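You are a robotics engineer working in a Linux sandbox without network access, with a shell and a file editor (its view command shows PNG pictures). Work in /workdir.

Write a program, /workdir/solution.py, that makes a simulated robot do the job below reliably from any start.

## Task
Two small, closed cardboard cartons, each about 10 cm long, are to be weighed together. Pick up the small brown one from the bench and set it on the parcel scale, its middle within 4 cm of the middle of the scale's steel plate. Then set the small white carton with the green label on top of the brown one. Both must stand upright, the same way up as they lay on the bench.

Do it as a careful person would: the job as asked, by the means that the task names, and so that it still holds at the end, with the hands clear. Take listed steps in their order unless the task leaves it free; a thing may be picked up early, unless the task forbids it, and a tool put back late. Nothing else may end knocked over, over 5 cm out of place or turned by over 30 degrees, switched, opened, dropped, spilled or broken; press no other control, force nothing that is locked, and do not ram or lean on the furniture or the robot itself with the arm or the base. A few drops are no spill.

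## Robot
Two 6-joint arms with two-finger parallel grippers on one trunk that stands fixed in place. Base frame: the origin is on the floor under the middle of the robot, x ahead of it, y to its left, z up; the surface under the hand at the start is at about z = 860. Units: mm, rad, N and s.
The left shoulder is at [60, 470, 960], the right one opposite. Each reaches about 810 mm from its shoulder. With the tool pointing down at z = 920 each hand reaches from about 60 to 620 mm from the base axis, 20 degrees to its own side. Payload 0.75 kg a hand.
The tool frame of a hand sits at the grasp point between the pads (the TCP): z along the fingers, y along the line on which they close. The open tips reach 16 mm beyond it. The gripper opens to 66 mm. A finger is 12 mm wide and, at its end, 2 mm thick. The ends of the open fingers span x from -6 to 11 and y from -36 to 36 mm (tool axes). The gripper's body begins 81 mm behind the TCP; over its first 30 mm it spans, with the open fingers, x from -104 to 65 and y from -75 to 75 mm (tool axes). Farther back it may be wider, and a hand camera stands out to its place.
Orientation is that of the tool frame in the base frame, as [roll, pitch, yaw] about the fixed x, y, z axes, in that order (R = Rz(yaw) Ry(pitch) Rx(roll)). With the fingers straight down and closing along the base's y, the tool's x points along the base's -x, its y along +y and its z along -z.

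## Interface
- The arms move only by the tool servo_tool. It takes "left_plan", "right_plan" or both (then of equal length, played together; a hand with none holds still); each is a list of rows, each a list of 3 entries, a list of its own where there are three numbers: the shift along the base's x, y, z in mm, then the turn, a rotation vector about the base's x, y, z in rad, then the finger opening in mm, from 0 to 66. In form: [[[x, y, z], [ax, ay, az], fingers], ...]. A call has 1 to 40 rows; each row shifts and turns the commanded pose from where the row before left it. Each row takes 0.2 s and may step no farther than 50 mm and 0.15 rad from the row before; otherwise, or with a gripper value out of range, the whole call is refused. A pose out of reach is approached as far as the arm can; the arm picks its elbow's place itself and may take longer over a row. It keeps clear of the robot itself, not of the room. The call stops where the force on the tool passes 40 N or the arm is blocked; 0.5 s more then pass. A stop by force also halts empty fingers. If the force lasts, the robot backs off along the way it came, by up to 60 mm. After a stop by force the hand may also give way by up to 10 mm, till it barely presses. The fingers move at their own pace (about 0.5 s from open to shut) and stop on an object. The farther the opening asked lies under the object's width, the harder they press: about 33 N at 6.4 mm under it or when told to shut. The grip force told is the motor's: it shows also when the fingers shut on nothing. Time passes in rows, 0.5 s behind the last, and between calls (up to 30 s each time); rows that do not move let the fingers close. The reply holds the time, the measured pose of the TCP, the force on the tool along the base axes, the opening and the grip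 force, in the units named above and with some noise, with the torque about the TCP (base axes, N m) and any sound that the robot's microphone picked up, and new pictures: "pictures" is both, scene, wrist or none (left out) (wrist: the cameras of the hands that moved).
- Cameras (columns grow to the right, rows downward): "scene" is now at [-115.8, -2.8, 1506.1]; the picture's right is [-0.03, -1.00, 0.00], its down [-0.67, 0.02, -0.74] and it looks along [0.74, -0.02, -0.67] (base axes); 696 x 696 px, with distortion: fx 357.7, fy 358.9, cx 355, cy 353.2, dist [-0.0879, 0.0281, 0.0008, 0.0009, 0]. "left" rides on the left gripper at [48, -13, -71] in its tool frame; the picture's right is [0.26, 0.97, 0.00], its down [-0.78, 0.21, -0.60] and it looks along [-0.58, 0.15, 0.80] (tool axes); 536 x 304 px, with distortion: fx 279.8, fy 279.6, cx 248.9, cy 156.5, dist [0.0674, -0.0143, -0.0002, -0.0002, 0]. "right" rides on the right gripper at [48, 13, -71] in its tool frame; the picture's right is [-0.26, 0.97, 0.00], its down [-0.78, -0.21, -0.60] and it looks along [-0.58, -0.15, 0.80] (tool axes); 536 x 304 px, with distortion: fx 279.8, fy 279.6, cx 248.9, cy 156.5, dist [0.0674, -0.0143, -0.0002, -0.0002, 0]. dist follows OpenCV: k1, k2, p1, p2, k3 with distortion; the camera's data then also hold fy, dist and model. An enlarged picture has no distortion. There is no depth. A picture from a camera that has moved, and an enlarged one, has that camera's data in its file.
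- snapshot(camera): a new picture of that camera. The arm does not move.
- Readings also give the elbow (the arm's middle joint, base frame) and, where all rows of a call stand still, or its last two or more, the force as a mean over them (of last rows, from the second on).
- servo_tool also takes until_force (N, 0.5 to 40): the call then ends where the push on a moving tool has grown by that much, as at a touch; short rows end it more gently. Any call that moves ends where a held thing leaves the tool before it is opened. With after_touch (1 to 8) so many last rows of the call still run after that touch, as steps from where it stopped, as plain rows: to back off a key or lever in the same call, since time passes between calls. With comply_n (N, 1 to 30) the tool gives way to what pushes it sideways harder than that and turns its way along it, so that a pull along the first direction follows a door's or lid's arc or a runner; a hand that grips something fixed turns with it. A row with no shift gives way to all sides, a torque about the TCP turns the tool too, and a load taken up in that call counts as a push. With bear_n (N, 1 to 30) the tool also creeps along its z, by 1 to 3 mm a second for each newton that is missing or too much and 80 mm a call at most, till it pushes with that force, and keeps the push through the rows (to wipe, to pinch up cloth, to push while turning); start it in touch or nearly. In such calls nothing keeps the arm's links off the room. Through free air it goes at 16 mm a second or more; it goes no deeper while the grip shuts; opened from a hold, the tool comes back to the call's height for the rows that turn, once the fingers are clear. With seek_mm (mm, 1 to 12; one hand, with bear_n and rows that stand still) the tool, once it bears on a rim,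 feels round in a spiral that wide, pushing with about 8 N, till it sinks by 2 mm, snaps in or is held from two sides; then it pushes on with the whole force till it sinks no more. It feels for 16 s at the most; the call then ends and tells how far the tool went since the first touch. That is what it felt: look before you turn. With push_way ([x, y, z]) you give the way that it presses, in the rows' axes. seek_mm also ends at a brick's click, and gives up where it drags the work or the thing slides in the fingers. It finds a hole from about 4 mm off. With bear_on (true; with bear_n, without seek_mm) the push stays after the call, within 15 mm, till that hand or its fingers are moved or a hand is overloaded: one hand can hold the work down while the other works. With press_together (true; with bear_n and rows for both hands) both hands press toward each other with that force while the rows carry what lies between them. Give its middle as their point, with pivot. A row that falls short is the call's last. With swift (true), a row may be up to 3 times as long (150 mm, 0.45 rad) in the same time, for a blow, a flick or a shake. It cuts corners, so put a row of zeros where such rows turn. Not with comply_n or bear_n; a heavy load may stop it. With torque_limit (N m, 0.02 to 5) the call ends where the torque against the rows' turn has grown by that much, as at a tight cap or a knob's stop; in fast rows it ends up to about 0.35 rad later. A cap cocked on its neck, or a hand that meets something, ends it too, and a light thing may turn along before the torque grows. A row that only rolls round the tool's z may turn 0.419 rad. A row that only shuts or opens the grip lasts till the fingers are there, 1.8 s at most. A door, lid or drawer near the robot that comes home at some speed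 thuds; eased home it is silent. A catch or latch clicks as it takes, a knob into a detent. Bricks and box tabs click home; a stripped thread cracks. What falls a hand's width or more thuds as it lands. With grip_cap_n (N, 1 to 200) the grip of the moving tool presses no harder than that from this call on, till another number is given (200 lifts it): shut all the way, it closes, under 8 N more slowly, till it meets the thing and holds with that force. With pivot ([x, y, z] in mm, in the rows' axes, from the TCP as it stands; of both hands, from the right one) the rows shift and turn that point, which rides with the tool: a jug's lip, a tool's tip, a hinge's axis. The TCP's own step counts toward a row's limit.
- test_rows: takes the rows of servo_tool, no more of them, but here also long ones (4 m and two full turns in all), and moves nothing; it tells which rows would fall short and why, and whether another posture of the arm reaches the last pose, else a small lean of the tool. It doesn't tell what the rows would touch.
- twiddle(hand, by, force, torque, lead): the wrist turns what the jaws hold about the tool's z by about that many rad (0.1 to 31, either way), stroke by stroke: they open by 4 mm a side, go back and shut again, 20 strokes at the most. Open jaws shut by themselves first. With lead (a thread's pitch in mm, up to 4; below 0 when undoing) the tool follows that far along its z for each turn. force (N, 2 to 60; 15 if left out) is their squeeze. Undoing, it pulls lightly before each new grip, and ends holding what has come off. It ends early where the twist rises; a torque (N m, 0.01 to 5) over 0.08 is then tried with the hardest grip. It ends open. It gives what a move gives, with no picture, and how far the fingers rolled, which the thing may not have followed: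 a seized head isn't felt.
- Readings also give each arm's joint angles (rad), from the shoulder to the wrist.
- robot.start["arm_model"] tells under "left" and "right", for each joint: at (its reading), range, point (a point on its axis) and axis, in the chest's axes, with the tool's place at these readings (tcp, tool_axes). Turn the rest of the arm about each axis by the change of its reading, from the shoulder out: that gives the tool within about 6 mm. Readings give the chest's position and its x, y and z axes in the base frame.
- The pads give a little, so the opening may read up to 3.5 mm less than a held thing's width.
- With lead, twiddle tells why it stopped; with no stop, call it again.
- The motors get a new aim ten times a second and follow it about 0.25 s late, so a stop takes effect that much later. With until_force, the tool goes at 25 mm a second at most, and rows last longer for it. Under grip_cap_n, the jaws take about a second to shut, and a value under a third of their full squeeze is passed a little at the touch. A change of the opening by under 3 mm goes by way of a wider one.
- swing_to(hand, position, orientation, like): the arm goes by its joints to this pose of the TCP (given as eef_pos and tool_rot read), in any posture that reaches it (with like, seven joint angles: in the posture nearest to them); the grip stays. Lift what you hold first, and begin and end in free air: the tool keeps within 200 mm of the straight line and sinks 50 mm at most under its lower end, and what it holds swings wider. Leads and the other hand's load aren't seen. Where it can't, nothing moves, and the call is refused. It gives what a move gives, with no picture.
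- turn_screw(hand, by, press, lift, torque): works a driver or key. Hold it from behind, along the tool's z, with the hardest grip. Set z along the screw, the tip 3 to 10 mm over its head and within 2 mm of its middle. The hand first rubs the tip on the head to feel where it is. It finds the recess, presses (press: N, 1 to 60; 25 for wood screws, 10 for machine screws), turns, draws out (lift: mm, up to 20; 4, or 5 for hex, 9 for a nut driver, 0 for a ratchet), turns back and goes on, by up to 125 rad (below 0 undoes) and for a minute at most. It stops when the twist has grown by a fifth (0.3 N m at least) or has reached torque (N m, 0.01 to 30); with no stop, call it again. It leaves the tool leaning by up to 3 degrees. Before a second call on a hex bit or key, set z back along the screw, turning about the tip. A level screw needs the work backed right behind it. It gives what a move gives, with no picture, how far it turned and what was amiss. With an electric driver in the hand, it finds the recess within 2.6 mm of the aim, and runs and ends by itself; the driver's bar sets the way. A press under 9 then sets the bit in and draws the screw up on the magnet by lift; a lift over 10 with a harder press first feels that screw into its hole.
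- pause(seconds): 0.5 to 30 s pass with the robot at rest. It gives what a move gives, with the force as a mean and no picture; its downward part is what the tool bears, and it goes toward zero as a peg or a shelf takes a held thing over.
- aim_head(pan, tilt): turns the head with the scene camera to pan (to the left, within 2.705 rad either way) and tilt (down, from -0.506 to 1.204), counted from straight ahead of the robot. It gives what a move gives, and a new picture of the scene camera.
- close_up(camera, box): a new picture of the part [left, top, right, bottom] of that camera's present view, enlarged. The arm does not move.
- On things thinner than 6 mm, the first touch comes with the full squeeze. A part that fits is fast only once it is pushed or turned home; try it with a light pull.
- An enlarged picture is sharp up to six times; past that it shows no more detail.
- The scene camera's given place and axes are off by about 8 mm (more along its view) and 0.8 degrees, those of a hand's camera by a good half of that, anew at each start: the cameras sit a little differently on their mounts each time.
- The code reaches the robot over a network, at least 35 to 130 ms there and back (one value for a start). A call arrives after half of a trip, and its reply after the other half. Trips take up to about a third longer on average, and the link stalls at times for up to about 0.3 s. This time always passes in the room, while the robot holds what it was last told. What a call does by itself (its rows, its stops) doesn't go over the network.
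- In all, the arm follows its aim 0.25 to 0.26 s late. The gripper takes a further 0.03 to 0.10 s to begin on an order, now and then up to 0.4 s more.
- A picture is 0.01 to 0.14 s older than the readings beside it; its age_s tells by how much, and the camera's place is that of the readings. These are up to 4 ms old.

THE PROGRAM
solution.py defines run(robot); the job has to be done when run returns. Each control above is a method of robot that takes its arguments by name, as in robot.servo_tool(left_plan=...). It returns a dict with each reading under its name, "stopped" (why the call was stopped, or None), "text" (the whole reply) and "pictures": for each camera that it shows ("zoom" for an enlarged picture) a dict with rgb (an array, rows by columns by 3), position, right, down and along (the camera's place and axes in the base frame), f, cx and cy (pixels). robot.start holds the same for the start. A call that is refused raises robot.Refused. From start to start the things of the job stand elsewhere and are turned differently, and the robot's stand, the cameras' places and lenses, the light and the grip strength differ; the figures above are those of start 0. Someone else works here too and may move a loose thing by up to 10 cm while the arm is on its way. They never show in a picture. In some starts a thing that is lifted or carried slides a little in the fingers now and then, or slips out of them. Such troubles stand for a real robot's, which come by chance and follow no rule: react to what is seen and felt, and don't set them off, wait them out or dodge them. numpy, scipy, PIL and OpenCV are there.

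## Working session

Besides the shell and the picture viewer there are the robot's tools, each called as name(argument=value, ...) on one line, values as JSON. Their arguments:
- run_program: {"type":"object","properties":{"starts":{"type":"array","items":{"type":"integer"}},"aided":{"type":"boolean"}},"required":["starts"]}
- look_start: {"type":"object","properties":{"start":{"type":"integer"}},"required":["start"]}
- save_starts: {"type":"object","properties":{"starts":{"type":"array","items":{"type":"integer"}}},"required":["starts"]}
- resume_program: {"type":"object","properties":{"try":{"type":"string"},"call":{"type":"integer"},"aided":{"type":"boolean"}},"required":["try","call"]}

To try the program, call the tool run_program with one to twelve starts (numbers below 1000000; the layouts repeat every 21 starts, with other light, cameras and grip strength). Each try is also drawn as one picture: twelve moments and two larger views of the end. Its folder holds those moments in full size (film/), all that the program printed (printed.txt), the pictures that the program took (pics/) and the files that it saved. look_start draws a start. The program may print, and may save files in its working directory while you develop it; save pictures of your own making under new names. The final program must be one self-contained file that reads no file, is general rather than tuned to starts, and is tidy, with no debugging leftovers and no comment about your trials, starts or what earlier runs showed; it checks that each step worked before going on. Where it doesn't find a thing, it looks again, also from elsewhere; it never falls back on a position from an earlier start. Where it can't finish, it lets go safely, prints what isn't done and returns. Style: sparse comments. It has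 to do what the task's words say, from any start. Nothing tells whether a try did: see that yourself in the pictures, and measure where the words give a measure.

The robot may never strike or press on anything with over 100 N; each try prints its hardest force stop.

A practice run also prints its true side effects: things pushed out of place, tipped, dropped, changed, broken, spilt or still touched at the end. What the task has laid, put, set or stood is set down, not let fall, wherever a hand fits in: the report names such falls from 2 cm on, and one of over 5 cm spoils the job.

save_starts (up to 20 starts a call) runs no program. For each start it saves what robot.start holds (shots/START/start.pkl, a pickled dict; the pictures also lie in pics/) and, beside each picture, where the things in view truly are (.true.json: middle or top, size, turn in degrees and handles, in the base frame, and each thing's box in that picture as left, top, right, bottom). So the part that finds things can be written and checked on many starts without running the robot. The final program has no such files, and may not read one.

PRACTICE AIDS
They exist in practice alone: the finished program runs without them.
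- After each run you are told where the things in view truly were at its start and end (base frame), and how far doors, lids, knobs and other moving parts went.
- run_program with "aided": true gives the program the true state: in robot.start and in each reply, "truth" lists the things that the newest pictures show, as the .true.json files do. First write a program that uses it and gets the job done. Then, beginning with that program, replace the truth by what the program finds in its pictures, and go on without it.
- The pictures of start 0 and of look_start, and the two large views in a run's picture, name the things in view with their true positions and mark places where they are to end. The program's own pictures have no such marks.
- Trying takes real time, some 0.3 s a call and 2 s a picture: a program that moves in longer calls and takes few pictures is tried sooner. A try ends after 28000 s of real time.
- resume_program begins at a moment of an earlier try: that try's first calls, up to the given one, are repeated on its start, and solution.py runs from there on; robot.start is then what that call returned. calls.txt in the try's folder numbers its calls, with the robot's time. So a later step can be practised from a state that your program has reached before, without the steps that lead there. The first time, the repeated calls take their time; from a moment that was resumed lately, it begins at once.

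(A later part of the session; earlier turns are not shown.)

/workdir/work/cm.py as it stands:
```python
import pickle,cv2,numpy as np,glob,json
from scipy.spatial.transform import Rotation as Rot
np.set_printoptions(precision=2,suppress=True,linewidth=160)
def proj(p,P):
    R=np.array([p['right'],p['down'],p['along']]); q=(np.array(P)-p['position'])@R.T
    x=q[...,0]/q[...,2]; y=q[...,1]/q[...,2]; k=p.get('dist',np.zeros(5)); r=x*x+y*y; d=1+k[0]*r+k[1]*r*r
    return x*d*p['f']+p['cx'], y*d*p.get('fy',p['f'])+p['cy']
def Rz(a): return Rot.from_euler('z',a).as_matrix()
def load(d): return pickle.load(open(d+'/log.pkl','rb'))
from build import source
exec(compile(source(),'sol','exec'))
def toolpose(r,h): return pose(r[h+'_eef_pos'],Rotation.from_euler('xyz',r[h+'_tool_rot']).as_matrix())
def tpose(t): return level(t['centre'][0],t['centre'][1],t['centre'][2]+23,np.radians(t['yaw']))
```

```bash
cd /workdir && cat src/03_lid* src/04_handcam* src/05_plate* src/06_head*
```

```text
class Carton:
    """Finds a carton by its lid. Its frame lies in the middle of the lid, x along it, the label towards +y."""

    LABEL, LABEL_Y = (90.0, 16.9), 18.9
    XS, YS = np.arange(-47.5, 48), np.arange(-12.5, 11)

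    def __init__(self, name, art, card, label):
        self.name = name
        rows = [[SHADES.index(c) / 9 for c in row.ljust(76)] for row in art.split("\n")[1:-1]]
        ink = np.zeros((len(self.YS), len(self.XS)), np.float32)
        ink[6:20, 10:86] = rows[::-1]
        across = np.clip(self.LABEL[1] / 2 + 0.5 - abs(self.YS), 0, 1)[:, None]
        ground = across * np.clip(self.LABEL[0] / 2 + 0.5 - abs(self.XS), 0, 1)
        rim = (1 - across) * (self.YS > 0)[:, None] + 0 * ground
        self.layers = np.dstack([ink, ground, rim, np.ones_like(ink)]).astype(np.float32)
        self.inside = (abs(self.YS) < 7)[:, None] & (abs(self.XS) < 42)
        self.core = (self.YS < 7)[:, None] & (abs(self.XS) < 42)
        lid = np.zeros((56, 96, 3), np.float32) + card
        lid[34:] += ((ground[..., None] * np.subtract(label, card) + ink[..., None] * np.subtract(245, label))[:22])
        lid[27:29] *= 0.55
        self.lid = lid.astype(np.float32)

    def candidates(self, view, planes, reach, cell, count):
        """Best lid poses found by shifting each of the given poses in its own plane."""
        model = self.features(cv2.resize(self.lid, None, fx=1 / cell, fy=1 / cell, interpolation=cv2.INTER_AREA))
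        h, w = model.shape[:2]
        n = int(reach / cell)
        xs, ys = [(np.arange(size + 2 * n) - n - (size - 1) / 2) * cell for size in (w, h)]
        found = []
        for T in planes:
            image, seen = view.flatten(T, xs, ys)
            score = masked_correlation(self.features(image), seen, model)
            for _ in range(2):
                i, j = np.unravel_index(score.argmax(), score.shape)
                found.append((float(score[i, j]), T @ pose(((j - n) * cell, (i - n) * cell, 0))))
                cv2.circle(score, (int(j), int(i)), int(25 / cell), -1, -1)
        found.sort(key=lambda item: -item[0])
        return found[:count]

    @staticmethod
    def features(image):
        log = np.log(cv2.GaussianBlur(image, (0, 0), 0.8) + 20)
        return 2 * log - 1.2 * log.mean(2, keepdims=True)

    def fit(self, view, guess, lean_sd=0.1, blurs=(3, 2, 2, 1.4, 1.4, 1, 1, 0.7, 0.7, 0.7)):
        """Fits the label to the picture in all six freedoms. Returns the pose and how well the print agrees."""
        to_label = pose((0, self.LABEL_Y, 0))
        T = start = guess @ to_label
        P = grid(self.XS, self.YS)
        prior = 1 / np.array([40, 40, 25, lean_sd, lean_sd, 0.3]) ** 2
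        for sigma in blurs:
            image, seen = view.flatten(T, self.XS, self.YS, 3)
            ray = P - (inv(T) @ view.T)[:3, 3]
            if seen[self.inside].mean() < 0.2 or ray[0, 0, 2] > -5:
                return guess, 0.0
            cover = blur(seen, sigma)[..., None] + 1e-6
            image, layers = [blur(a * seen[..., None], sigma) / cover for a in (image, self.layers)]
            use = cv2.erode(seen, np.ones((3, 3)), borderValue=0) > 0
            if sigma < 1.2:
                use &= self.core
            colours = np.linalg.lstsq(layers[use], image[use], rcond=1e-4)[0]
            model = layers @ colours
            gy, gx = [g[use] for g in np.gradient((model + image) / 2, axis=(0, 1))]
            x, y, slope = P[use][:, :1], P[use][:, 1:2], (ray[..., :2] / ray[..., 2:])[use]
            gz = -(gx * slope[:, :1] + gy * slope[:, 1:])
            J = np.stack([gx, gy, gz, gz * y, -gz * x, gy * x - gx * y], -1).reshape(-1, 6)
            residual = (model - image)[use]
            size = norm(residual, axis=1)
            spread = 1.5 * np.median(size) + 2
            weight = np.repeat(1 / (1 + (size / (2 * spread)) ** 2), 3) / (spread * 4 * sigma) ** 2
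            off = inv(start) @ T
            step = np.linalg.solve(J.T @ (J * weight[:, None]) + np.diag(prior),
                                   J.T @ (weight * residual.ravel()) - prior * np.r_[off[:3, 3], rotvec(off)])
            T = T @ pose(step[:3], turn(step[3:]))
        text = use & self.inside
        if text.sum() < 100 or layers[text, 0].std() < 0.1 or colours[0].mean() < 40:
            return guess, 0.0
        return T @ inv(to_label), float(np.corrcoef(image[text, 0], layers[text, 0])[0, 1])

    def search_near(self, view, guess, reach):
        planes = [guess @ pose((0, 0, dz), turn([0, pitch, yaw]))
                  for dz in (-10, 0, 10) for pitch in (-0.06, 0.06) for yaw in np.arange(-0.24, 0.25, 0.08)]
        best = guess, 0.0
        for _, T in self.candidates(view, planes, reach, 2, 12):
            best = max(best, self.fit(view, T), key=lambda item: item[1])
            if best[1] > 0.93:
                break
        return best


def masked_correlation(image, seen, model):
    """Normalised correlation of a colour model with the seen part of an image, at every shift."""
    h, w = model.shape[:2]
    model = model - model.mean((0, 1))

    def slide(a, b):
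        return cv2.matchTemplate(np.ascontiguousarray(a), np.ascontiguousarray(b), cv2.TM_CCORR)

    def total(a):
        sums = cv2.integral(a, sdepth=cv2.CV_64F)
        return sums[h:, w:] - sums[:-h, w:] - sums[h:, :-w] + sums[:-h, :-w]

    image = (image - image.mean((0, 1))) * seen[..., None]
    n = np.maximum(total(seen), 1)
    image_sum = total(image)
    model_sum = np.dstack([slide(seen, model[..., c]) for c in range(3)])
    both = slide(image, model) - (image_sum * model_sum).sum(2) / n
    image_var = total((image ** 2).sum(2)) - (image_sum ** 2).sum(2) / n
    model_var = slide(seen, (model ** 2).sum(2)) - (model_sum ** 2).sum(2) / n
    score = both / np.sqrt(np.maximum(image_var, 0.3 * model_var).clip(1e-3) * model_var.clip(1e-3))
    return (score * np.clip(n / (0.5 * h * w), 0, 1)).astype(np.float32)


BROWN = Carton("brown", BROWN_PRINT, card=(174, 138, 96), label=(70, 71, 74))
WHITE = Carton("white", WHITE_PRINT, card=(181, 177, 168), label=(62, 117, 68))


class HandCamera:
    """A hand's camera. Its place on the gripper is measured from the outline of the open fingers."""

    # Outer, end and inner edge of a finger in tool axes, y counted from its pad.
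    EDGES = np.array([[[14.59, 13.44, -12], [9.26, 2.5, 14]],
                      [[8.5, -0.44, 15.96], [-0.7, 0.22, 14.15]],
                      [[-1.29, 0.15, 13], [-14.88, 3.86, -25]]])

    def __init__(self, side):
        along, right = np.array([-0.577, 0.153 * side, 0.8023]), np.array([0.256 * side, 0.9667, 0])
        self.nominal = pose((48, -13 * side, -71), turn(rotvec(np.array([right, np.cross(along, right), along]).T)))
        self.error = np.zeros(6)
        self.backdrop = None
        self.quality = 0.0

    def mount(self, error=None):
        e = self.error if error is None else error
        return pose(self.nominal[:3, 3] + e[:3], turn(e[3:]) @ self.nominal[:3, :3])

    def edges(self, gap):
        edges = self.EDGES + [0, gap / 2, 0]
        return np.concatenate([edges, (edges * [1, -1, 1])[::-1, ::-1]])

    def calibrate(self, picture, gap):
        view = View(picture)
        grey = cv2.GaussianBlur(view.rgb.mean(2), (0, 0), 0.7)
        # The fingers are dark in every picture; what lies behind them is bright in at least one.
        self.backdrop = grey if self.backdrop is None else np.maximum(self.backdrop, grey)
        edges = self.edges(gap)
        runs = np.repeat(edges[:, 1] - edges[:, 0], 10, 0)
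        points = np.repeat(edges[:, 0], 10, 0) + runs * np.tile(np.linspace(0.15, 0.85, 10), 6)[:, None]

        def outline(error):
            view.T = self.mount(error)
            uv = view.pixels(points)
            run = view.pixels(points + 0.01 * runs) - uv
            return uv, run[:, ::-1] * [-1, 1] / norm(run, axis=1, keepdims=True)

        def contrast(image, uv, out):
            a, b = [cv2.remap(image, (uv + d).astype(np.float32), None, cv2.INTER_LINEAR,
                              borderMode=cv2.BORDER_REPLICATE) for d in (out, -out)]
            return a - b

        log = np.log(self.backdrop + 10)
        shifts = grid(np.arange(-48, 49, 3), np.arange(-48, 49, 3)).reshape(-1, 1, 3)[..., :2]
        trials = []
        for depth in range(-18, 19, 6):
            error = np.r_[self.nominal[:3, 2] * depth, 0, 0, 0]
            uv, out = outline(error)
            score = contrast(log, uv + shifts, 3 * out).clip(-0.3, 0.5).mean(1)
            trials.append((score.max(), error, uv + shifts[score.argmax()]))
        _, error, target = max(trials, key=lambda trial: trial[0])
        prior = 1 / np.array([4, 4, 5, 0.006, 0.006, 0.006]) ** 2
        for span in (0, 0, 8, 5, 4, 3, 2, 2):
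            uv, out = outline(error)
            if span:
                s = np.arange(-span, span + 0.1, 0.25)
                rise = contrast(self.backdrop, uv[:, None] + s[:, None] * out[:, None], 0.75 * out[:, None])
                peak = rise.max(1, keepdims=True)
                share = (rise - peak / 2).clip(0) * (abs(s - s[rise.argmax(1), None]) < 2) + 1e-9
                miss = share @ s / share.sum(1)
                weight = (peak[:, 0] > 12) / (1 + (4 * miss / span) ** 2)
            else:
                miss, weight = ((target - uv) * out).sum(1), np.full(len(uv), 0.1)
            J = np.stack([((outline(error + d)[0] - uv) * out).sum(1) / 1e-4 for d in np.eye(6) * 1e-4], 1)
            error = error + np.linalg.solve(J.T @ (J * weight[:, None]) / 0.4 + np.diag(prior),
                                            J.T @ (weight * miss) / 0.4 - prior * error)
        if weight.mean() > self.quality:
            self.error, self.quality = error, weight.mean()

    def view(self, picture, tool, gap):
        if gap > OPEN - 1 and self.quality < 0.9:
            self.calibrate(picture, gap)
        view = View(picture, self.mount())
        for finger in self.edges(gap).reshape(2, 6, 3):
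            uv = view.pixels(finger)
            ends = [uv[a] + (uv[a] - uv[b]) * 3 for a, b in ((5, 4), (0, 1))]
            cv2.fillPoly(view.hidden, [np.vstack([uv, ends]).round().astype(np.int32)], 1)
        view.hidden = cv2.dilate(view.hidden, np.ones((7, 7)))
        view.T = tool @ view.T
        return view


def plate_candidates(view, centre, reach, yaws):
    """Rectangles of the plate's size that have an edge along each side, best first."""
    cell = 3.0
    span = np.arange(-reach - 180, reach + 180, cell)
    half = (PLATE / 2 / cell).round().astype(int)
    found = []
    for yaw in yaws:
        T = level(centre[0], centre[1], PLATE_Z - 2, yaw)
        image, seen = view.flatten(T, span, span, 1)
        log = np.log(cv2.GaussianBlur(image, (0, 0), 0.8) + 25)
        log = 3 * log - 2 * log.mean(2, keepdims=True)
        gy, gx = [norm(g, axis=2) * cv2.erode(seen, np.ones((5, 5))) for g in np.gradient(log, axis=(0, 1))]
        ends = cv2.dilate(cv2.blur(np.tanh((gx - gy).clip(0) / 0.07), (1, 2 * half[1] - 8)), np.ones((1, 5)))
        sides = cv2.dilate(cv2.blur(np.tanh((gy - gx).clip(0) / 0.07), (2 * half[0] - 8, 1)), np.ones((5, 1)))
        four = np.array([np.roll(ends, s * half[0], 1) for s in (1, -1)]
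                        + [np.roll(sides, s * half[1], 0) for s in (1, -1)])
        inner = cv2.blur(np.tanh((gx + gy) / 0.1), tuple(2 * half - 14))
        score = (four.mean(0) + four.min(0)) / 2 - inner
        score[abs(span) > reach] = score[:, abs(span) > reach] = -1
        i, j = np.unravel_index(cv2.blur(score, (3, 3)).argmax(), score.shape)
        found.append((float(score[i, j]), T @ pose((span[j], span[i], 2))))
    return sorted(found, key=lambda item: -item[0])


def fit_plate(view, T):
    """Draws the plate's outline onto the edges in the picture. Returns the pose and the share found of each side."""
    along = np.linspace(-0.42, 0.42, 24)
    out = np.repeat([[1, 0, 0], [-1, 0, 0], [0, 1, 0], [0, -1, 0]], len(along), 0)
    rim = (out / 2 + out[:, [1, 0, 2]] * np.tile(along, 4)[:, None]) * np.r_[PLATE, 0]
    rise = 0.0
    for span in (16, 12, 8, 5, 4, 3):
        eye = (inv(T) @ view.T)[:3, 3]
        points = rim - np.outer(((eye - rim) * out).sum(1) > 0, [0, 0, PLATE_RIM])
        s = np.arange(-span - 2, span + 2.1, 0.5)
        colours, seen = view.sample(apply(T, points[:, None] + s[:, None] * out[:, None]))
        log = np.log(cv2.blur(colours, (1, 1)) + 25)
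        step = norm(log[:, 8:] - log[:, :-8], axis=2) * seen[:, 4:-4]
        share = (step - 0.7 * step.max(1, keepdims=True)).clip(0) * (abs(s[4:-4] - s[4 + step.argmax(1), None]) < 3)
        miss = share @ s[4:-4] / (share.sum(1) + 1e-9)
        weight = (step.max(1) > 0.07) / (1 + (3 * miss / span) ** 2) ** 2
        ray = points - eye
        J = np.c_[out[:, :2], -(out * ray).sum(1) / ray[:, 2], np.cross(points, out)[:, 2]]
        prior = np.array([1e-3, 1e-3, 4e-3, 1])
        move = np.linalg.solve(J.T @ (J * weight[:, None]) + np.diag(prior),
                               J.T @ (weight * miss) - prior * [0, 0, rise, 0])
        rise += move[2]
        T = T @ level(*move)
    return T, ((step.max(1) > 0.07) & (abs(miss) < 2)).reshape(4, -1).mean(1)


def face_panel(view, T):
    """Turns the plate's frame so that +y points to the dark panel with the display."""
    def darkness(side):
        strip = grid(np.linspace(-125, 125, 30), side * (PLATE[1] / 2 + np.linspace(35, 55, 5)), -20)
        colours = view.sample(apply(T, strip))[0]
        return -np.median(colours[..., 0])
    return T if darkness(1) > darkness(-1) else T @ level(0, 0, 0, np.pi)


class Sighting:
    """Something level, as the head camera saw it, and the height at which it must be."""

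    def __init__(self, head, T, z, range_sd):
        self.head, self.raw, self.z, self.range_sd = head, inv(head.fix) @ T, z, range_sd
        self.felt = None

    def place(self, fix):
        eye, T = apply(fix, self.head.eye), fix @ self.raw
        ray = T[:3, 3] - eye
        stretch = (self.z - eye[2]) / ray[2]
        return level(*(eye + stretch * ray), yaw_of(T)), (stretch - 1) * norm(ray)

    @property
    def T(self):
        return self.place(self.head.fix)[0]


class Head:
    """The scene camera. Its error is worked out from known heights and from where the hands found things."""

    def __init__(self, robot):
        self.robot = robot
        self.aim(0.0, 0.8)

    def aim(self, pan, tilt):
        self.fix, self.sightings = np.eye(4), []
        self.picture = self.robot.aim_head(pan=pan, tilt=tilt)["pictures"]["scene"]
        self.eye = np.array(self.picture["position"], float)

    def view(self, picture=None):
        view = View(picture or self.picture)
        view.T = self.fix @ view.T
        return view

    def snapshot(self):
        self.picture = self.robot.snapshot(camera="scene")["pictures"]["scene"]

    def zoom(self, point, radius):
        whole = self.view()
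        size = np.array(whole.rgb.shape[1::-1])
        half = int(np.clip(radius * whole.f[0] / norm(point - self.eye), size[0] / 12, size.min() / 2))
        u, v = np.clip(whole.pixels(point), half, size - half).astype(int).tolist()
        reply = self.robot.close_up(camera="scene", box=[u - half, v - half, u + half, v + half])
        return self.view(reply["pictures"]["zoom"])

    def calibrate(self):
        def fix_of(error):
            return pose(self.eye + error[:3], turn(error[3:])) @ pose(-self.eye)

        def residuals(error):
            out = list(error / [9, 8, 9, 0.014, 0.014, 0.014])
            for sighting in self.sightings:
                T, miss = sighting.place(fix_of(error))
                out.append(miss / sighting.range_sd)
                if sighting.felt is not None:
                    out.extend((T[:2, 3] - sighting.felt) / 6)
            return out

        self.fix = fix_of(least_squares(residuals, np.zeros(6), x_scale=[1, 1, 1, 1e-3, 1e-3, 1e-3],
                                        loss="soft_l1", f_scale=2).x)


class Block:
    """An upright box, given by the pose of its top and its size."""

    def __init__(self, top, size):
        self.half = np.asarray(size) / 2
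        self.T = top @ pose((0, 0, -self.half[2]))
        self.top = top[2, 3]

    def corners(self):
        return apply(self.T, self.half * np.array(list(product((-1, 1), repeat=3))))

    def distance(self, points, axes=3):
        q = (abs(apply(inv(self.T), points)) - self.half)[..., :axes]
        return norm(q.clip(0), axis=-1) + q.max(-1).clip(None, 0)


def largest(mask):
    labels = cv2.connectedComponents(mask.astype(np.uint8))[1]
    return labels == np.bincount(labels[labels > 0], minlength=2).argmax()


def scale_block(plate):
    return Block(plate @ pose((0, PANEL_DEPTH / 2, 0)), (PLATE[0], PLATE[1] + PANEL_DEPTH, PLATE_Z - BENCH_Z))


class Room:
    """What stands on the bench: known blocks, and columns wherever the picture shows something other than wood."""

    CELL = 10.0
    XS, YS, ZS = np.arange(100, 1000, CELL), np.arange(-700, 800, CELL), np.arange(0, 270, CELL)
    TALL = 14

    def __init__(self, view, blocks, ignored):
        self.blocks = blocks
        floor = grid(self.XS, self.YS, BENCH_Z)
        log = np.log(cv2.medianBlur(view.rgb, 3) + 10)
        middle = view.sample(grid(np.arange(250, 700, 10), np.arange(-400, 500, 10), BENCH_Z))[0]
        log -= np.median(np.log(middle + 10), axis=(0, 1))
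        warmth = log[..., 0] - log[..., 2]
        wood = (log.mean(2) > -0.38) & (warmth > -0.33) & (warmth < 0.25)
        known = np.zeros(wood.shape, np.uint8)
        for corners in [block.corners() for block in blocks] + ignored:
            cv2.fillConvexPoly(known, cv2.convexHull(view.pixels(corners).round().astype(np.int32)), 1)
        other = ~wood & (cv2.dilate(known, np.ones((13, 13))) == 0)
        other = cv2.morphologyEx(other.astype(np.uint8), cv2.MORPH_OPEN, np.ones((5, 5)))
        other |= ~largest(other == 0) & (cv2.morphologyEx(other, cv2.MORPH_CLOSE, np.ones((25, 25))) > 0)

        def lookup(mask, z):
            return cv2.remap(mask.astype(np.uint8), view.pixels(floor + [0, 0, z]).astype(np.float32), None,
                             cv2.INTER_NEAREST)

        bare = largest(cv2.morphologyEx(lookup(other == 0, 0), cv2.MORPH_OPEN, np.ones((5, 5))))
        bench = cv2.morphologyEx((np.cumsum(bare, 1) > 2).astype(np.uint8), cv2.MORPH_CLOSE, np.ones((21, 1)))
        solid = np.cumprod([lookup(other, z) * bench for z in self.ZS], 0).astype(np.uint8)
        self.free = self.CELL * distance_transform_edt(np.pad(bench * (1 - solid[0]), 1))[1:-1, 1:-1]
        tall = cv2.dilate(solid[self.TALL], np.ones((7, 7)))
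        self.low = BENCH_Z + cv2.dilate((self.CELL * solid.sum(0) * (1 - tall)).astype(np.float32), np.ones((5, 5)))
        # Flaps of open boxes lean out over the bench.
        solid[self.TALL:] = tall
        solid[-1, 0, 0] = 1
        self.gap = self.CELL * distance_transform_edt(1 - solid)

    def including(self, block):
        room = copy(self)
        room.blocks = self.blocks + [block]
        return room

    def at(self, field, points):
        index = (points[..., ::-1] - [BENCH_Z, self.YS[0], self.XS[0]]) / self.CELL
        index = np.clip(index[..., -field.ndim:].round().astype(int), 0, np.array(field.shape) - 1)
        return field[tuple(np.moveaxis(index, -1, 0))]

    def crowding(self, points):
        """Cost of how near a set of hand points (last but one axis) comes to things."""
        near = np.min([block.distance(points).min(-1) for block in self.blocks], 0)
        near = np.minimum(near, points[..., 2].min(-1) - BENCH_Z + 5)
        return ((14 - near).clip(0) / 7) ** 2 + ((30 - self.at(self.gap, points).min(-1)).clip(0) / 12) ** 2

    def height(self, points, margin=22):
        """The height to be cleared at and around these points."""
        height = self.at(self.low, points)
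        for block in self.blocks:
            height = np.where(block.distance(points, 2) < margin, np.maximum(height, block.top), height)
        return height
```

```bash
cd /workdir && cat work/devtail.py work/show.py work/ev.py; ls runs | tail -30
```

```text
import pickle, time, traceback
np.set_printoptions(precision=2, suppress=True, linewidth=170)
LOG = []
STATE = {"n": 0, "truth": None, "pic": None, "clock": 0}


def trace(who, tag, **kw):
    e = dict(tag=tag, call=STATE["n"], clock=STATE["clock"], truth=STATE["truth"], **kw)
    if isinstance(who, Arm):
        e.update(arm=who.name, reading=who.reading, aim=who.aim, slack=who.slack.copy(), sense=who.sense.copy(), skew=who.skew, gap=who.gap,
                 force=who.reply.get(who.name + "_contact_force"), joints=who.reply.get(who.name + "_joint angles"),
                 stopped=who.reply.get("stopped"), text=who.reply.get("text"), cam=who.camera.error)
    else:
        e.update(fix=who.head.fix)
    if tag in ("sight", "inspect", "lid", "plate"):
        e["pic"] = STATE["pic"]
    LOG.append(e)


class Spy:
    def __init__(self, robot):
        self.robot, self.start, self.Refused = robot, robot.start, robot.Refused

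    def __getattr__(self, name):
        def call(**kw):
            r = getattr(self.robot, name)(**kw)
            STATE["n"] += 1
            STATE["clock"] = r.get("clock")
            if r.get("pictures"):
                STATE["truth"] = r.get("truth")
                STATE["pic"] = list(r["pictures"].values())[0]
                if "scene" in r["pictures"]:
                    LOG.append(dict(tag="scene", call=STATE["n"], clock=STATE["clock"], truth=STATE["truth"], pic=STATE["pic"]))
            return r
        return call


_run = run


def run(robot):
    t = time.process_time()
    try:
        _run(Spy(robot))
    except Exception:
        traceback.print_exc()
        print(traceback.format_exc())
    print("cpu %.0f calls %d" % (time.process_time() - t, STATE["n"]))
    for e in LOG:
        if e.get("pic") is not None and "rgb" in e["pic"]:
            p = dict(e["pic"])
            p["png"] = cv2.imencode(".png", np.asarray(p.pop("rgb"), np.uint8))[1]
            e["pic"] = p
        if "move" in e:
            e["move"] = e["move"]._asdict()
    pickle.dump(LOG, open("log.pkl", "wb"))
import sys; sys.path.insert(0,'work')
from cm import *
def pic(e):
    p=dict(e['pic']); p['rgb']=cv2.imdecode(p['png'],1); return p
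def cartons(e): return [x for x in (e['truth'] or []) if x['name']=='spares carton']
def near(e,T):
    C=[tpose(x) for x in cartons(e)]
    return min(C,key=lambda c:norm(c[:3,3]-T[:3,3])) if C else None
def f(v,n=1): return '['+' '.join('%.*f'%(n,x) for x in v)+']'
def show(d,tags=None,lo=0,hi=1e9):
  for e in load(d):
    t=e['tag']
    if (tags and t not in tags) or not lo<=e['call']<=hi or t=='scene': continue
    s='%d %s '%(e['call'],t)
    if t in('play','grip'):
        s+='%s z%s lag%s s%s F%s g%.1f %s'%(e['arm'][0],f(e['reading'][:3,3]),f(e['aim'][:3,3]-e['reading'][:3,3]),' '.join('%s%.0f/%.0f'%('-o+'[int(k*2)],a*1e3,b*1e3) for k,a,b in zip(e['sense'],*e['slack'])),f(e['force'],0),e['gap'],e['stopped'] or '')
    elif t=='sight':
        G=near(e,e['T']); s+='m%.2f d%s rot%s skew%s'%(e['match'],f(e['T'][:3,3]-e['expected'][:3,3]),f(np.degrees(rotvec(e['T']@inv(e['expected'])))),f(np.degrees(rotvec(e['skew']))))
        if G is not None: s+=' true%s'%f(G[:3,3],0)
    elif t=='inspect':
        D=inv(e['expected'])@e['T']; s+='m%.2f d%s rot%s y%.1f'%(e['match'],f(D[:3,3]),f(np.degrees(rotvec(D))),e['T'][1,3])
        s+=' '+str([(x['centre'],x['yaw'],x['tilt']) for x in cartons(e)])
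    elif t=='miss': s+='%s c%d'%(f(e['miss']),e['clearance'])
    elif t=='lid':
        G=near(e,e['T']); s+='%s m%.2f %s'%(e['name'],e['match'],f(e['T'][:3,3],0))
        if G is not None: s+=' err%s %.1f lean%.0f'%(f(e['T'][:3,3]-G[:3,3],0),np.degrees(wrap(yaw_of(e['T'])-yaw_of(G))),np.degrees(lean_of(e['T'])))
    elif t=='guess': s+='%.2f %s'%(e['score'],f(e['T'][:3,3],0))
    elif t=='plate': s+='%s %s'%(f(e['T'][:3,3],0),f(e['found'],2))
    elif t=='move':
        m=e['move']; G=near(e,e['lid']); s+='%s c%.1f t%.0f s%d d%d l%.1f from%s to%s %.0f'%(e['arm'],m['cost'],np.degrees(m['grasp'][0]),*m['grasp'][1:],f(e['lid'][:3,3],0),f(m['place'][:3,3],0),np.degrees(yaw_of(m['place'])))
    else: s+=str({k:v for k,v in e.items() if k in('note',)})
    print(s)
if __name__=='__main__':
    a=sys.argv; show(a[1],a[2].split(',') if len(a)>2 and a[2]!='-' else None,*map(int,a[3:]))
import sys; sys.path.insert(0,'work')
from show import *
def events(d):
    L=load(d); s=''; 
    last=None
    for e in L:
        if e['tag']=='scene':
            C=[(x['centre'],x['yaw'],x['tilt']) for x in cartons(e)]; P=[x['top'] for x in e['truth'] if 'top' in x and x['name']=='parcel scale'] if e['truth'] else []
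            t=' '.join('(%d,%d,%d %d%s)'%(*c,y,' T%d'%k if k else '') for c,y,k in C)+(' P%d,%d'%tuple(P[0][:2]) if P else '')
            if t!=last and e['call']>3: s+='\n  %d %s'%(e['call'],t)
            last=t
        if e['tag']=='move': s+=' >%s t%.0f'%(e['arm'][0].upper(),np.degrees(e['move']['grasp'][0]))
        if e['tag']=='inspect':
            D=inv(e['expected'])@e['T']; s+=' i(%.2f %.0fmm %.0fd)'%(e['match'],norm(D[:3,3]),np.degrees(norm(rotvec(D))))
        if e.get('stopped') and e['tag']=='play': s+=' STOP[%s %s]'%('slip' if 'left the' in e['stopped'] else 'force',f(e['reading'][:3,3],0))
    print(d,s)
if __name__=='__main__':
    for d in sys.argv[1:]: events(d)
003_start0
004_start0
004_start1
004_start2
004_start3
005_start0
006_start0
007_start1
007_start17
007_start2
007_start3
007_start5
007_start6
008_start1
008_start17
008_start5
009_start3
010_start3
011_start1
011_start17
011_start2
011_start5
011_start6
```

```bash
cd /workdir && python work/ev.py runs/011_start*; for s in 5 17; do cat runs/011_start$s/printed.txt; done
```

```text
runs/011_start1  >L t10 >L t5 i(0.93 1mm 0d) i(0.91 1mm 1d) i(0.91 0mm 0d)
  56 (414,65,882 -93) (681,149,882 12) P630,-175 >R t40 i(0.70 0mm 0d) i(0.70 0mm 0d) i(0.70 0mm 0d) i(0.70 0mm 0d)
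  102 (650,-184,938 -150) (681,149,882 12) P630,-175 >L t55 i(0.70 0mm 0d) i(0.70 0mm 0d) i(0.70 0mm 0d) i(0.70 0mm 0d)
  148 (650,-184,938 -150) (395,3,882 -2) P630,-175 >R t40 i(0.70 0mm 0d) i(0.70 0mm 0d) i(0.70 0mm 0d) i(0.70 0mm 0d)
  195 (650,-184,938 -150) (656,-188,983 32) P630,-175
runs/011_start17  >L t10
  13 (530,277,882 0) (497,82,882 65) P504,-169 >L t0 i(0.96 0mm 1d) i(0.94 2mm 2d) i(0.89 1mm 1d) i(0.89 0mm 0d) i(0.95 4mm 3d)
  60 (323,63,882 -105) (497,82,882 65) P504,-169 >R t20 i(0.90 4mm 3d) i(0.70 0mm 0d) i(0.70 0mm 0d) i(0.70 0mm 0d)
  101 (513,-164,938 176) (497,82,882 65) >L t35
  125 (513,-164,938 176) (498,84,882 69) P504,-169 >L t35 i(0.88 2mm 1d) i(0.70 0mm 0d) i(0.70 0mm 0d) i(0.90 8mm 0d) i(0.95 0mm 0d)
  177 (513,-164,938 176) (353,36,882 -165) >R t25 i(0.94 0mm 1d) i(0.96 1mm 0d) i(0.94 1mm 0d) i(0.95 0mm 0d)
  224 (514,-164,938 176) (522,-159,983 176)
runs/011_start2  >L t20
  13 (395,158,882 0) (700,173,882 -168) P543,-92 >L t0 i(0.95 1mm 0d) STOP[slip [394 152 923]]
  44 (395,151,882 0) (700,173,882 -168) P543,-92 >L t0 i(0.95 0mm 0d) i(0.85 0mm 1d) i(0.80 1mm 1d)
  90 (323,126,882 46) (700,173,882 -168) P543,-92 >R t35 i(0.83 11mm 2d) i(0.70 0mm 0d) i(0.85 8mm 2d) i(0.83 1mm 0d)
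  136 (552,-90,938 15) (700,173,882 -168) >L t55 i(0.70 0mm 0d) i(0.70 0mm 0d) i(0.70 0mm 0d) i(0.70 0mm 0d) i(0.70 0mm 0d) i(0.70 0mm 0d) i(0.70 0mm 0d)
  190 (552,-90,938 15) (321,117,882 43) >R t40 i(0.70 0mm 0d) i(0.70 0mm 0d) i(0.70 0mm 0d) i(0.70 0mm 0d)
  233 (552,-90,938 15) (560,-88,983 14)
runs/011_start5  >L t10
  20 (393,58,882 177) (556,220,882 37) P400,-140 >L t0 i(0.96 1mm 0d) i(0.98 3mm 1d) i(0.97 0mm 0d) i(0.98 3mm 1d) i(0.98 0mm 0d)
  67 (284,80,882 89) (556,220,882 37) P400,-140 >R t20 i(0.93 0mm 0d) i(0.92 0mm 0d) i(0.90 0mm 0d) i(0.90 0mm 0d) i(0.94 6mm 1d) i(0.97 6mm 1d)
  118 (406,-131,938 -46) (556,220,882 37) >L t55 i(0.70 0mm 0d) i(0.70 0mm 0d) i(0.70 0mm 0d) i(0.70 0mm 0d)
  170 (406,-132,938 -46) (401,-137,983 -45)
runs/011_start6  >L t0 i(0.98 0mm 1d) i(0.97 0mm 0d)
  45 (317,130,882 75) (622,250,882 -92) P524,-117 >R t35 i(0.82 2mm 0d) i(0.84 2mm 0d) i(0.73 6mm 1d) i(0.72 0mm 0d)
  93 (527,-119,938 -5) (622,250,882 -92) >L t45 i(0.70 0mm 0d) i(0.70 0mm 0d) i(0.70 0mm 0d) i(0.70 0mm 0d)
  134 (527,-119,938 -5) (283,118,882 -90) >R t35 i(0.70 0mm 0d) i(0.89 5mm 2d) i(0.90 2mm 0d) i(0.82 4mm 2d) i(0.85 1mm 0d)
  182 (527,-119,938 -5) (537,-119,983 177)
The left arm takes the brown carton to a free spot.
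The left arm takes the brown carton to a free spot.
The right arm takes the brown carton to its goal.
The left arm takes the white carton to its goal.
Done: the white carton stands on the brown one, on the scale.
cpu 30 calls 172
The left arm takes the brown carton to a free spot.
The brown carton isn't where it was expected.
The left arm takes the brown carton to a free spot.
The right arm takes the brown carton to its goal.
The left arm takes the white carton to a free spot.
The fingers don't get round the white carton.
The left arm takes the white carton to a free spot.
The right arm takes the white carton to its goal.
Done: the white carton stands on the brown one, on the scale.
cpu 44 calls 226
```

```bash
cd /workdir && python work/show.py runs/011_start5 move,sight,miss,grip,inspect 0 70; echo; python work/show.py runs/011_start17 move,sight,miss,inspect
```

```text
9 move left c12.8 t10 s-12 d12 l0.0 from[447 60 906] to[290 90 906] -90
11 grip l z[409.9 57.5 979.8] lag[0.1 4.0 -0.8] s--2/-13 +-17/11 --19/22 +14/2 +0/5 --2/-11 F[-14 18 -6] g66.0 
11 sight m0.98 d[13.8 14.1 -4.3] rot[3.3 0.4 0.0] skew[0.0 0.0 0.0] true[456 58 905]
13 grip l z[436.6 63.2 948.0] lag[7.5 6.8 0.5] s+-2/1 +-17/17 --33/22 +14/3 +0/18 +-2/2 F[-17 21 -6] g66.0 
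13 sight m0.00 d[0.0 0.0 0.0] rot[0.0 0.0 -0.0] skew[-3.3 -0.4 -0.0] true[393 58 905]
23 move left c12.7 t0 s0 d19 l0.0 from[395 67 906] to[290 90 906] -90
25 grip l z[381.8 64.7 972.3] lag[-5.1 2.7 -0.3] s--2/-4 +-20/15 --23/26 -1/8 +6/7 -0/-0 F[-14 21 -6] g66.0 
25 sight m0.97 d[3.3 2.2 -2.3] rot[-0.5 -0.4 -0.5] skew[-3.3 -0.4 -0.0] true[393 58 905]
27 grip l z[396.0 68.0 949.8] lag[1.6 1.5 -0.2] s+-2/1 +-20/14 --23/26 --1/8 -3/7 +0/3 F[-13 16 -2] g66.0 
27 sight m0.97 d[-0.1 -1.3 1.3] rot[0.1 0.4 -0.1] skew[-2.8 -0.0 0.5] true[393 58 905]
27 miss [1.8 -0.3 1.2] c30
29 grip l z[392.9 74.3 928.9] lag[4.9 -6.1 10.1] s+-2/1 +-20/17 +-23/-4 --1/8 -5/7 +0/4 F[2 -3 6] g66.0 
29 sight m0.98 d[0.1 0.1 0.6] rot[0.4 0.2 0.0] skew[-2.9 -0.4 0.5] true[393 58 905]
29 miss [5.3 6.0 10.7] c18
33 grip l z[399.1 66.7 928.9] lag[-1.2 1.4 0.7] s--2/1 +-20/15 --28/-4 +2/4 +11/14 --1/4 F[-12 15 -3] g66.0 
33 sight m0.98 d[-0.1 -0.3 0.1] rot[0.0 0.1 -0.1] skew[-3.4 -0.6 0.5] true[393 58 905]
33 miss [-1.3 -1.0 0.8] c8
39 grip l z[397.3 68.9 887.7] lag[0.5 -1.1 3.0] s+0/-1 +-20/20 +-28/-13 --3/4 -3/14 +2/3 F[-1 2 7] g59.5 
40 grip l z[397.3 68.9 887.7] lag[0.5 -1.1 3.0] s+0/-1 +-20/20 +-28/-13 --3/4 -3/14 +2/3 F[-1 1 6] g59.5 
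40 inspect m0.96 d[-0.1 0.5 0.0] rot[-0.4 -0.1 -0.1] y-0.5 [([393.0, 58.0, 882.0], 177.0, 0), ([556.0, 220.0, 882.0], 37.0, 0)]
44 grip l z[364.9 87.8 947.0] lag[-0.4 1.2 -1.4] s--3/-1 --38/20 +-35/-3 -2/2 --4/18 +2/5 F[16 -20 0] g59.6 
44 inspect m0.98 d[-0.2 -0.3 -2.7] rot[0.1 -1.5 0.2] y-0.2 [([360.0, 77.0, 939.0], 163.0, 1), ([556.0, 220.0, 882.0], 37.0, 0)]
46 grip l z[309.6 125.5 940.0] lag[-1.1 1.6 -3.5] s--7/-1 --35/20 +-35/2 -10/2 --3/18 +2/0 F[9 -12 -5] g59.6 
46 inspect m0.97 d[0.1 -0.0 0.2] rot[-0.4 -0.1 0.2] y-0.2 [([303.0, 114.0, 932.0], 133.0, 1), ([556.0, 220.0, 882.0], 37.0, 0)]
48 grip l z[301.7 98.6 927.7] lag[-3.5 5.0 -0.3] s--8/-1 +-35/6 --13/2 -12/2 --9/18 +2/-6 F[-9 15 -5] g59.5 
48 inspect m0.98 d[-0.5 -0.0 -3.3] rot[0.5 -1.3 -0.0] y-0.1 [([295.0, 86.0, 917.0], 105.0, 1), ([556.0, 220.0, 882.0], 37.0, 0)]
50 grip l z[291.5 91.2 925.9] lag[-0.5 0.7 -0.1] s--12/-1 +-35/2 --6/2 -19/2 --16/18 +2/-13 F[-6 11 -2] g59.5 
50 inspect m0.98 d[0.0 0.0 -0.1] rot[0.4 -0.1 -0.0] y-0.1 [([284.0, 78.0, 915.0], 89.0, 1), ([556.0, 220.0, 882.0], 37.0, 0)]
60 grip l z[291.2 93.0 893.3] lag[1.1 -2.4 -0.2] so-14/-4 o-35/8 o-5/-1 o18/25 o-13/13 o-24/-13 F[4 -7 -2] g65.7 

9 move left c6.3 t10 s12 d19 l0.0 from[493 190 906] to[320 60 906] -105
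11 sight m0.00 d[0.0 0.0 0.0] rot[0.0 0.0 -0.0] skew[0.0 0.0 0.0] true[530 277 905]
18 move left c5.0 t0 s0 d19 l0.0 from[529 276 906] to[320 60 906] -105
20 sight m0.99 d[1.7 0.8 2.1] rot[-0.2 -0.7 -0.1] skew[0.0 0.0 0.0] true[530 277 905]
22 sight m0.99 d[-0.2 -0.8 -0.3] rot[-0.0 0.2 0.0] skew[0.2 0.7 0.1] true[530 277 905]
22 miss [3.4 6.4 0.0] c30
24 sight m0.99 d[-0.5 -0.3 -0.0] rot[0.5 -0.0 0.1] skew[0.2 0.5 0.1] true[530 277 905]
24 miss [0.2 2.5 2.2] c18
26 sight m0.98 d[-0.1 -0.3 -0.3] rot[0.5 -0.1 -0.0] skew[-0.3 0.5 -0.1] true[530 277 905]
26 miss [-0.1 0.1 1.7] c8
34 inspect m0.96 d[0.1 -0.2 -0.4] rot[0.3 -0.4 -0.2] y-0.2 [([530.0, 278.0, 883.0], 0.0, 0), ([497.0, 82.0, 882.0], 65.0, 0)]
38 inspect m0.94 d[0.6 -0.3 -1.9] rot[-0.7 2.1 0.3] y-0.4 [([455.0, 223.0, 914.0], -29.0, 1), ([497.0, 82.0, 882.0], 65.0, 0)]
40 inspect m0.89 d[-0.3 -0.1 0.5] rot[-0.9 0.1 -0.4] y-0.5 [([422.0, 168.0, 955.0], -54.0, 2), ([497.0, 82.0, 882.0], 65.0, 0)]
42 inspect m0.89 d[0.0 -0.0 0.2] rot[-0.3 0.0 0.2] y-0.5 [([370.0, 107.0, 932.0], -82.0, 1), ([497.0, 82.0, 882.0], 65.0, 0)]
44 inspect m0.95 d[1.4 0.2 -4.1] rot[0.2 2.5 0.2] y-0.4 [([319.0, 62.0, 904.0], -105.0, 3), ([497.0, 82.0, 882.0], 65.0, 0)]
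63 move right c1.0 t20 s0 d19 l0.0 from[327 62 906] to[513 -167 962] -3
65 sight m0.97 d[-3.3 -5.5 -0.5] rot[0.5 1.8 -2.0] skew[0.0 0.0 0.0] true[323 63 905]
67 sight m0.94 d[2.2 0.0 0.3] rot[0.2 -0.4 0.1] skew[-0.5 -1.8 2.0] true[323 63 905]
67 miss [0.1 3.4 0.3] c30
69 sight m0.86 d[1.6 1.4 -1.0] rot[0.1 -1.2 0.0] skew[-0.7 -1.4 1.9] true[323 63 905]
69 miss [9.2 11.1 6.1] c18
73 sight m0.88 d[0.1 -0.6 0.3] rot[0.2 0.1 -0.2] skew[-0.8 -0.1 1.9] true[323 63 905]
73 miss [-2.5 -0.2 0.8] c8
81 inspect m0.90 d[2.0 0.9 3.8] rot[-2.0 -1.8 -0.1] y-0.9 [([323.0, 64.0, 882.0], -105.0, 0), ([497.0, 82.0, 882.0], 65.0, 0)]
84 inspect m0.70 d[-0.0 0.0 0.0] rot[0.0 -0.0 -0.0] y-0.9 [([399.0, 15.0, 940.0], -129.0, 2), ([497.0, 82.0, 882.0], 65.0, 0)]
86 inspect m0.70 d[-0.0 0.0 0.0] rot[0.0 -0.0 -0.0] y-0.9 [([471.0, -71.0, 946.0], -157.0, 4), ([497.0, 82.0, 882.0], 65.0, 0)]
88 inspect m0.70 d[-0.0 0.0 0.0] rot[0.0 -0.0 -0.0] y-0.9 [([515.0, -164.0, 948.0], 176.0, 4), ([497.0, 82.0, 882.0], 65.0, 0)]
104 move left c9.9 t35 s0 d19 l0.0 from[500 80 906] to[350 30 906] 15
106 sight m0.99 d[-2.3 2.8 0.6] rot[0.3 0.1 0.6] skew[-0.8 0.6 -0.1] true[497 82 905]
108 sight m0.98 d[-0.5 -0.5 -1.0] rot[-0.1 -0.1 -0.2] skew[-1.1 0.4 -0.6] true[497 82 905]
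108 miss [9.1 -6.9 17.0] c30
110 sight m0.99 d[0.0 0.0 0.3] rot[0.1 -0.1 -0.0] skew[-1.0 0.6 -0.5] true[497 82 905]
110 miss [1.4 0.3 1.0] c18
113 sight m0.97 d[-0.1 -0.2 0.0] rot[-0.1 0.1 -0.2] skew[-1.1 0.7 -0.5] true[497 82 905]
113 miss [1.0 -0.5 1.0] c8
128 move left c8.2 t35 s0 d19 l0.0 from[500 83 906] to[350 30 906] 15
130 sight m0.99 d[-1.8 2.3 0.9] rot[0.1 -0.2 0.3] skew[-0.9 0.5 -0.3] true[498 84 905]
132 sight m0.99 d[-0.7 -1.1 -0.8] rot[0.1 0.2 -0.1] skew[-1.0 0.7 -0.6] true[498 84 905]
132 miss [7.0 -5.8 8.6] c30
134 sight m0.98 d[0.1 0.1 -0.3] rot[-0.2 -0.0 -0.1] skew[-1.1 0.5 -0.5] true[498 84 905]
134 miss [3.1 -2.3 5.1] c18
138 sight m0.98 d[0.1 0.3 0.3] rot[0.1 0.0 0.0] skew[-1.0 0.5 -0.3] true[498 84 905]
138 miss [-0.9 1.5 -0.4] c8
142 sight m0.97 d[-0.1 -0.4 -0.0] rot[-0.2 0.1 -0.1] skew[-1.1 0.5 -0.4] true[498 84 905]
142 miss [-0.0 -0.1 1.1] c8
150 inspect m0.88 d[-1.7 -0.0 -1.6] rot[-0.1 0.7 -0.3] y0.0 [([513.0, -164.0, 938.0], 176.0, 0), ([499.0, 83.0, 882.0], 69.0, 0)]
154 inspect m0.70 d[0.0 0.0 0.0] rot[0.0 0.0 -0.0] y0.0 [([513.0, -164.0, 938.0], 176.0, 0), ([449.0, 55.0, 919.0], 97.0, 1)]
156 inspect m0.70 d[0.0 0.0 0.0] rot[0.0 0.0 -0.0] y0.0 [([513.0, -164.0, 938.0], 176.0, 0), ([431.0, 49.0, 907.0], 127.0, 2)]
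158 inspect m0.90 d[-0.7 0.0 -8.2] rot[-0.3 0.3 0.2] y-0.0 [([513.0, -164.0, 938.0], 176.0, 0), ([397.0, 78.0, 905.0], 156.0, 3)]
160 inspect m0.95 d[0.4 -0.0 0.1] rot[0.1 -0.2 0.1] y-0.0 [([513.0, -164.0, 938.0], 176.0, 0), ([354.0, 37.0, 908.0], -165.0, 3)]
180 move right c1.2 t25 s0 d19 l0.0 from[355 34 906] to[521 -163 1007] -3
182 sight m0.98 d[-3.6 -10.0 -2.8] rot[-2.1 3.4 -0.3] skew[-1.0 -0.3 2.1] true[353 36 905]
184 sight m0.98 d[0.8 1.0 -0.9] rot[-0.2 -0.2 0.2] skew[1.1 -3.7 2.4] true[353 36 905]
184 miss [10.2 8.6 -3.3] c30
186 sight m0.97 d[-0.9 -1.0 0.4] rot[0.3 -0.1 -0.2] skew[1.3 -3.5 2.2] true[353 36 905]
186 miss [12.0 -3.9 14.2] c18
189 sight m0.97 d[0.6 0.1 -0.4] rot[-0.1 0.0 0.1] skew[1.0 -3.4 2.3] true[353 36 905]
189 miss [2.6 -1.3 -0.9] c8
191 sight m0.97 d[0.0 -0.1 -0.1] rot[0.0 -0.1 0.0] skew[1.1 -3.5 2.3] true[353 36 905]
191 miss [-1.4 -0.6 2.1] c8
199 inspect m0.94 d[0.2 0.1 -0.4] rot[-0.5 0.5 -0.6] y-0.0 [([513.0, -164.0, 938.0], 176.0, 0), ([353.0, 36.0, 882.0], -165.0, 0)]
202 inspect m0.96 d[-0.6 0.4 -0.2] rot[-0.1 0.1 0.3] y-0.4 [([513.0, -164.0, 938.0], 176.0, 0), ([420.0, -21.0, 971.0], -172.0, 0)]
204 inspect m0.94 d[0.8 -0.5 0.3] rot[0.1 -0.1 -0.3] y0.0 [([513.0, -164.0, 938.0], 176.0, 0), ([489.0, -101.0, 1019.0], -180.0, 1)]
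206 inspect m0.95 d[-0.2 0.1 -0.1] rot[-0.0 0.0 0.1] y-0.1 [([513.0, -164.0, 938.0], 176.0, 0), ([523.0, -158.0, 1019.0], 176.0, 2)]
```

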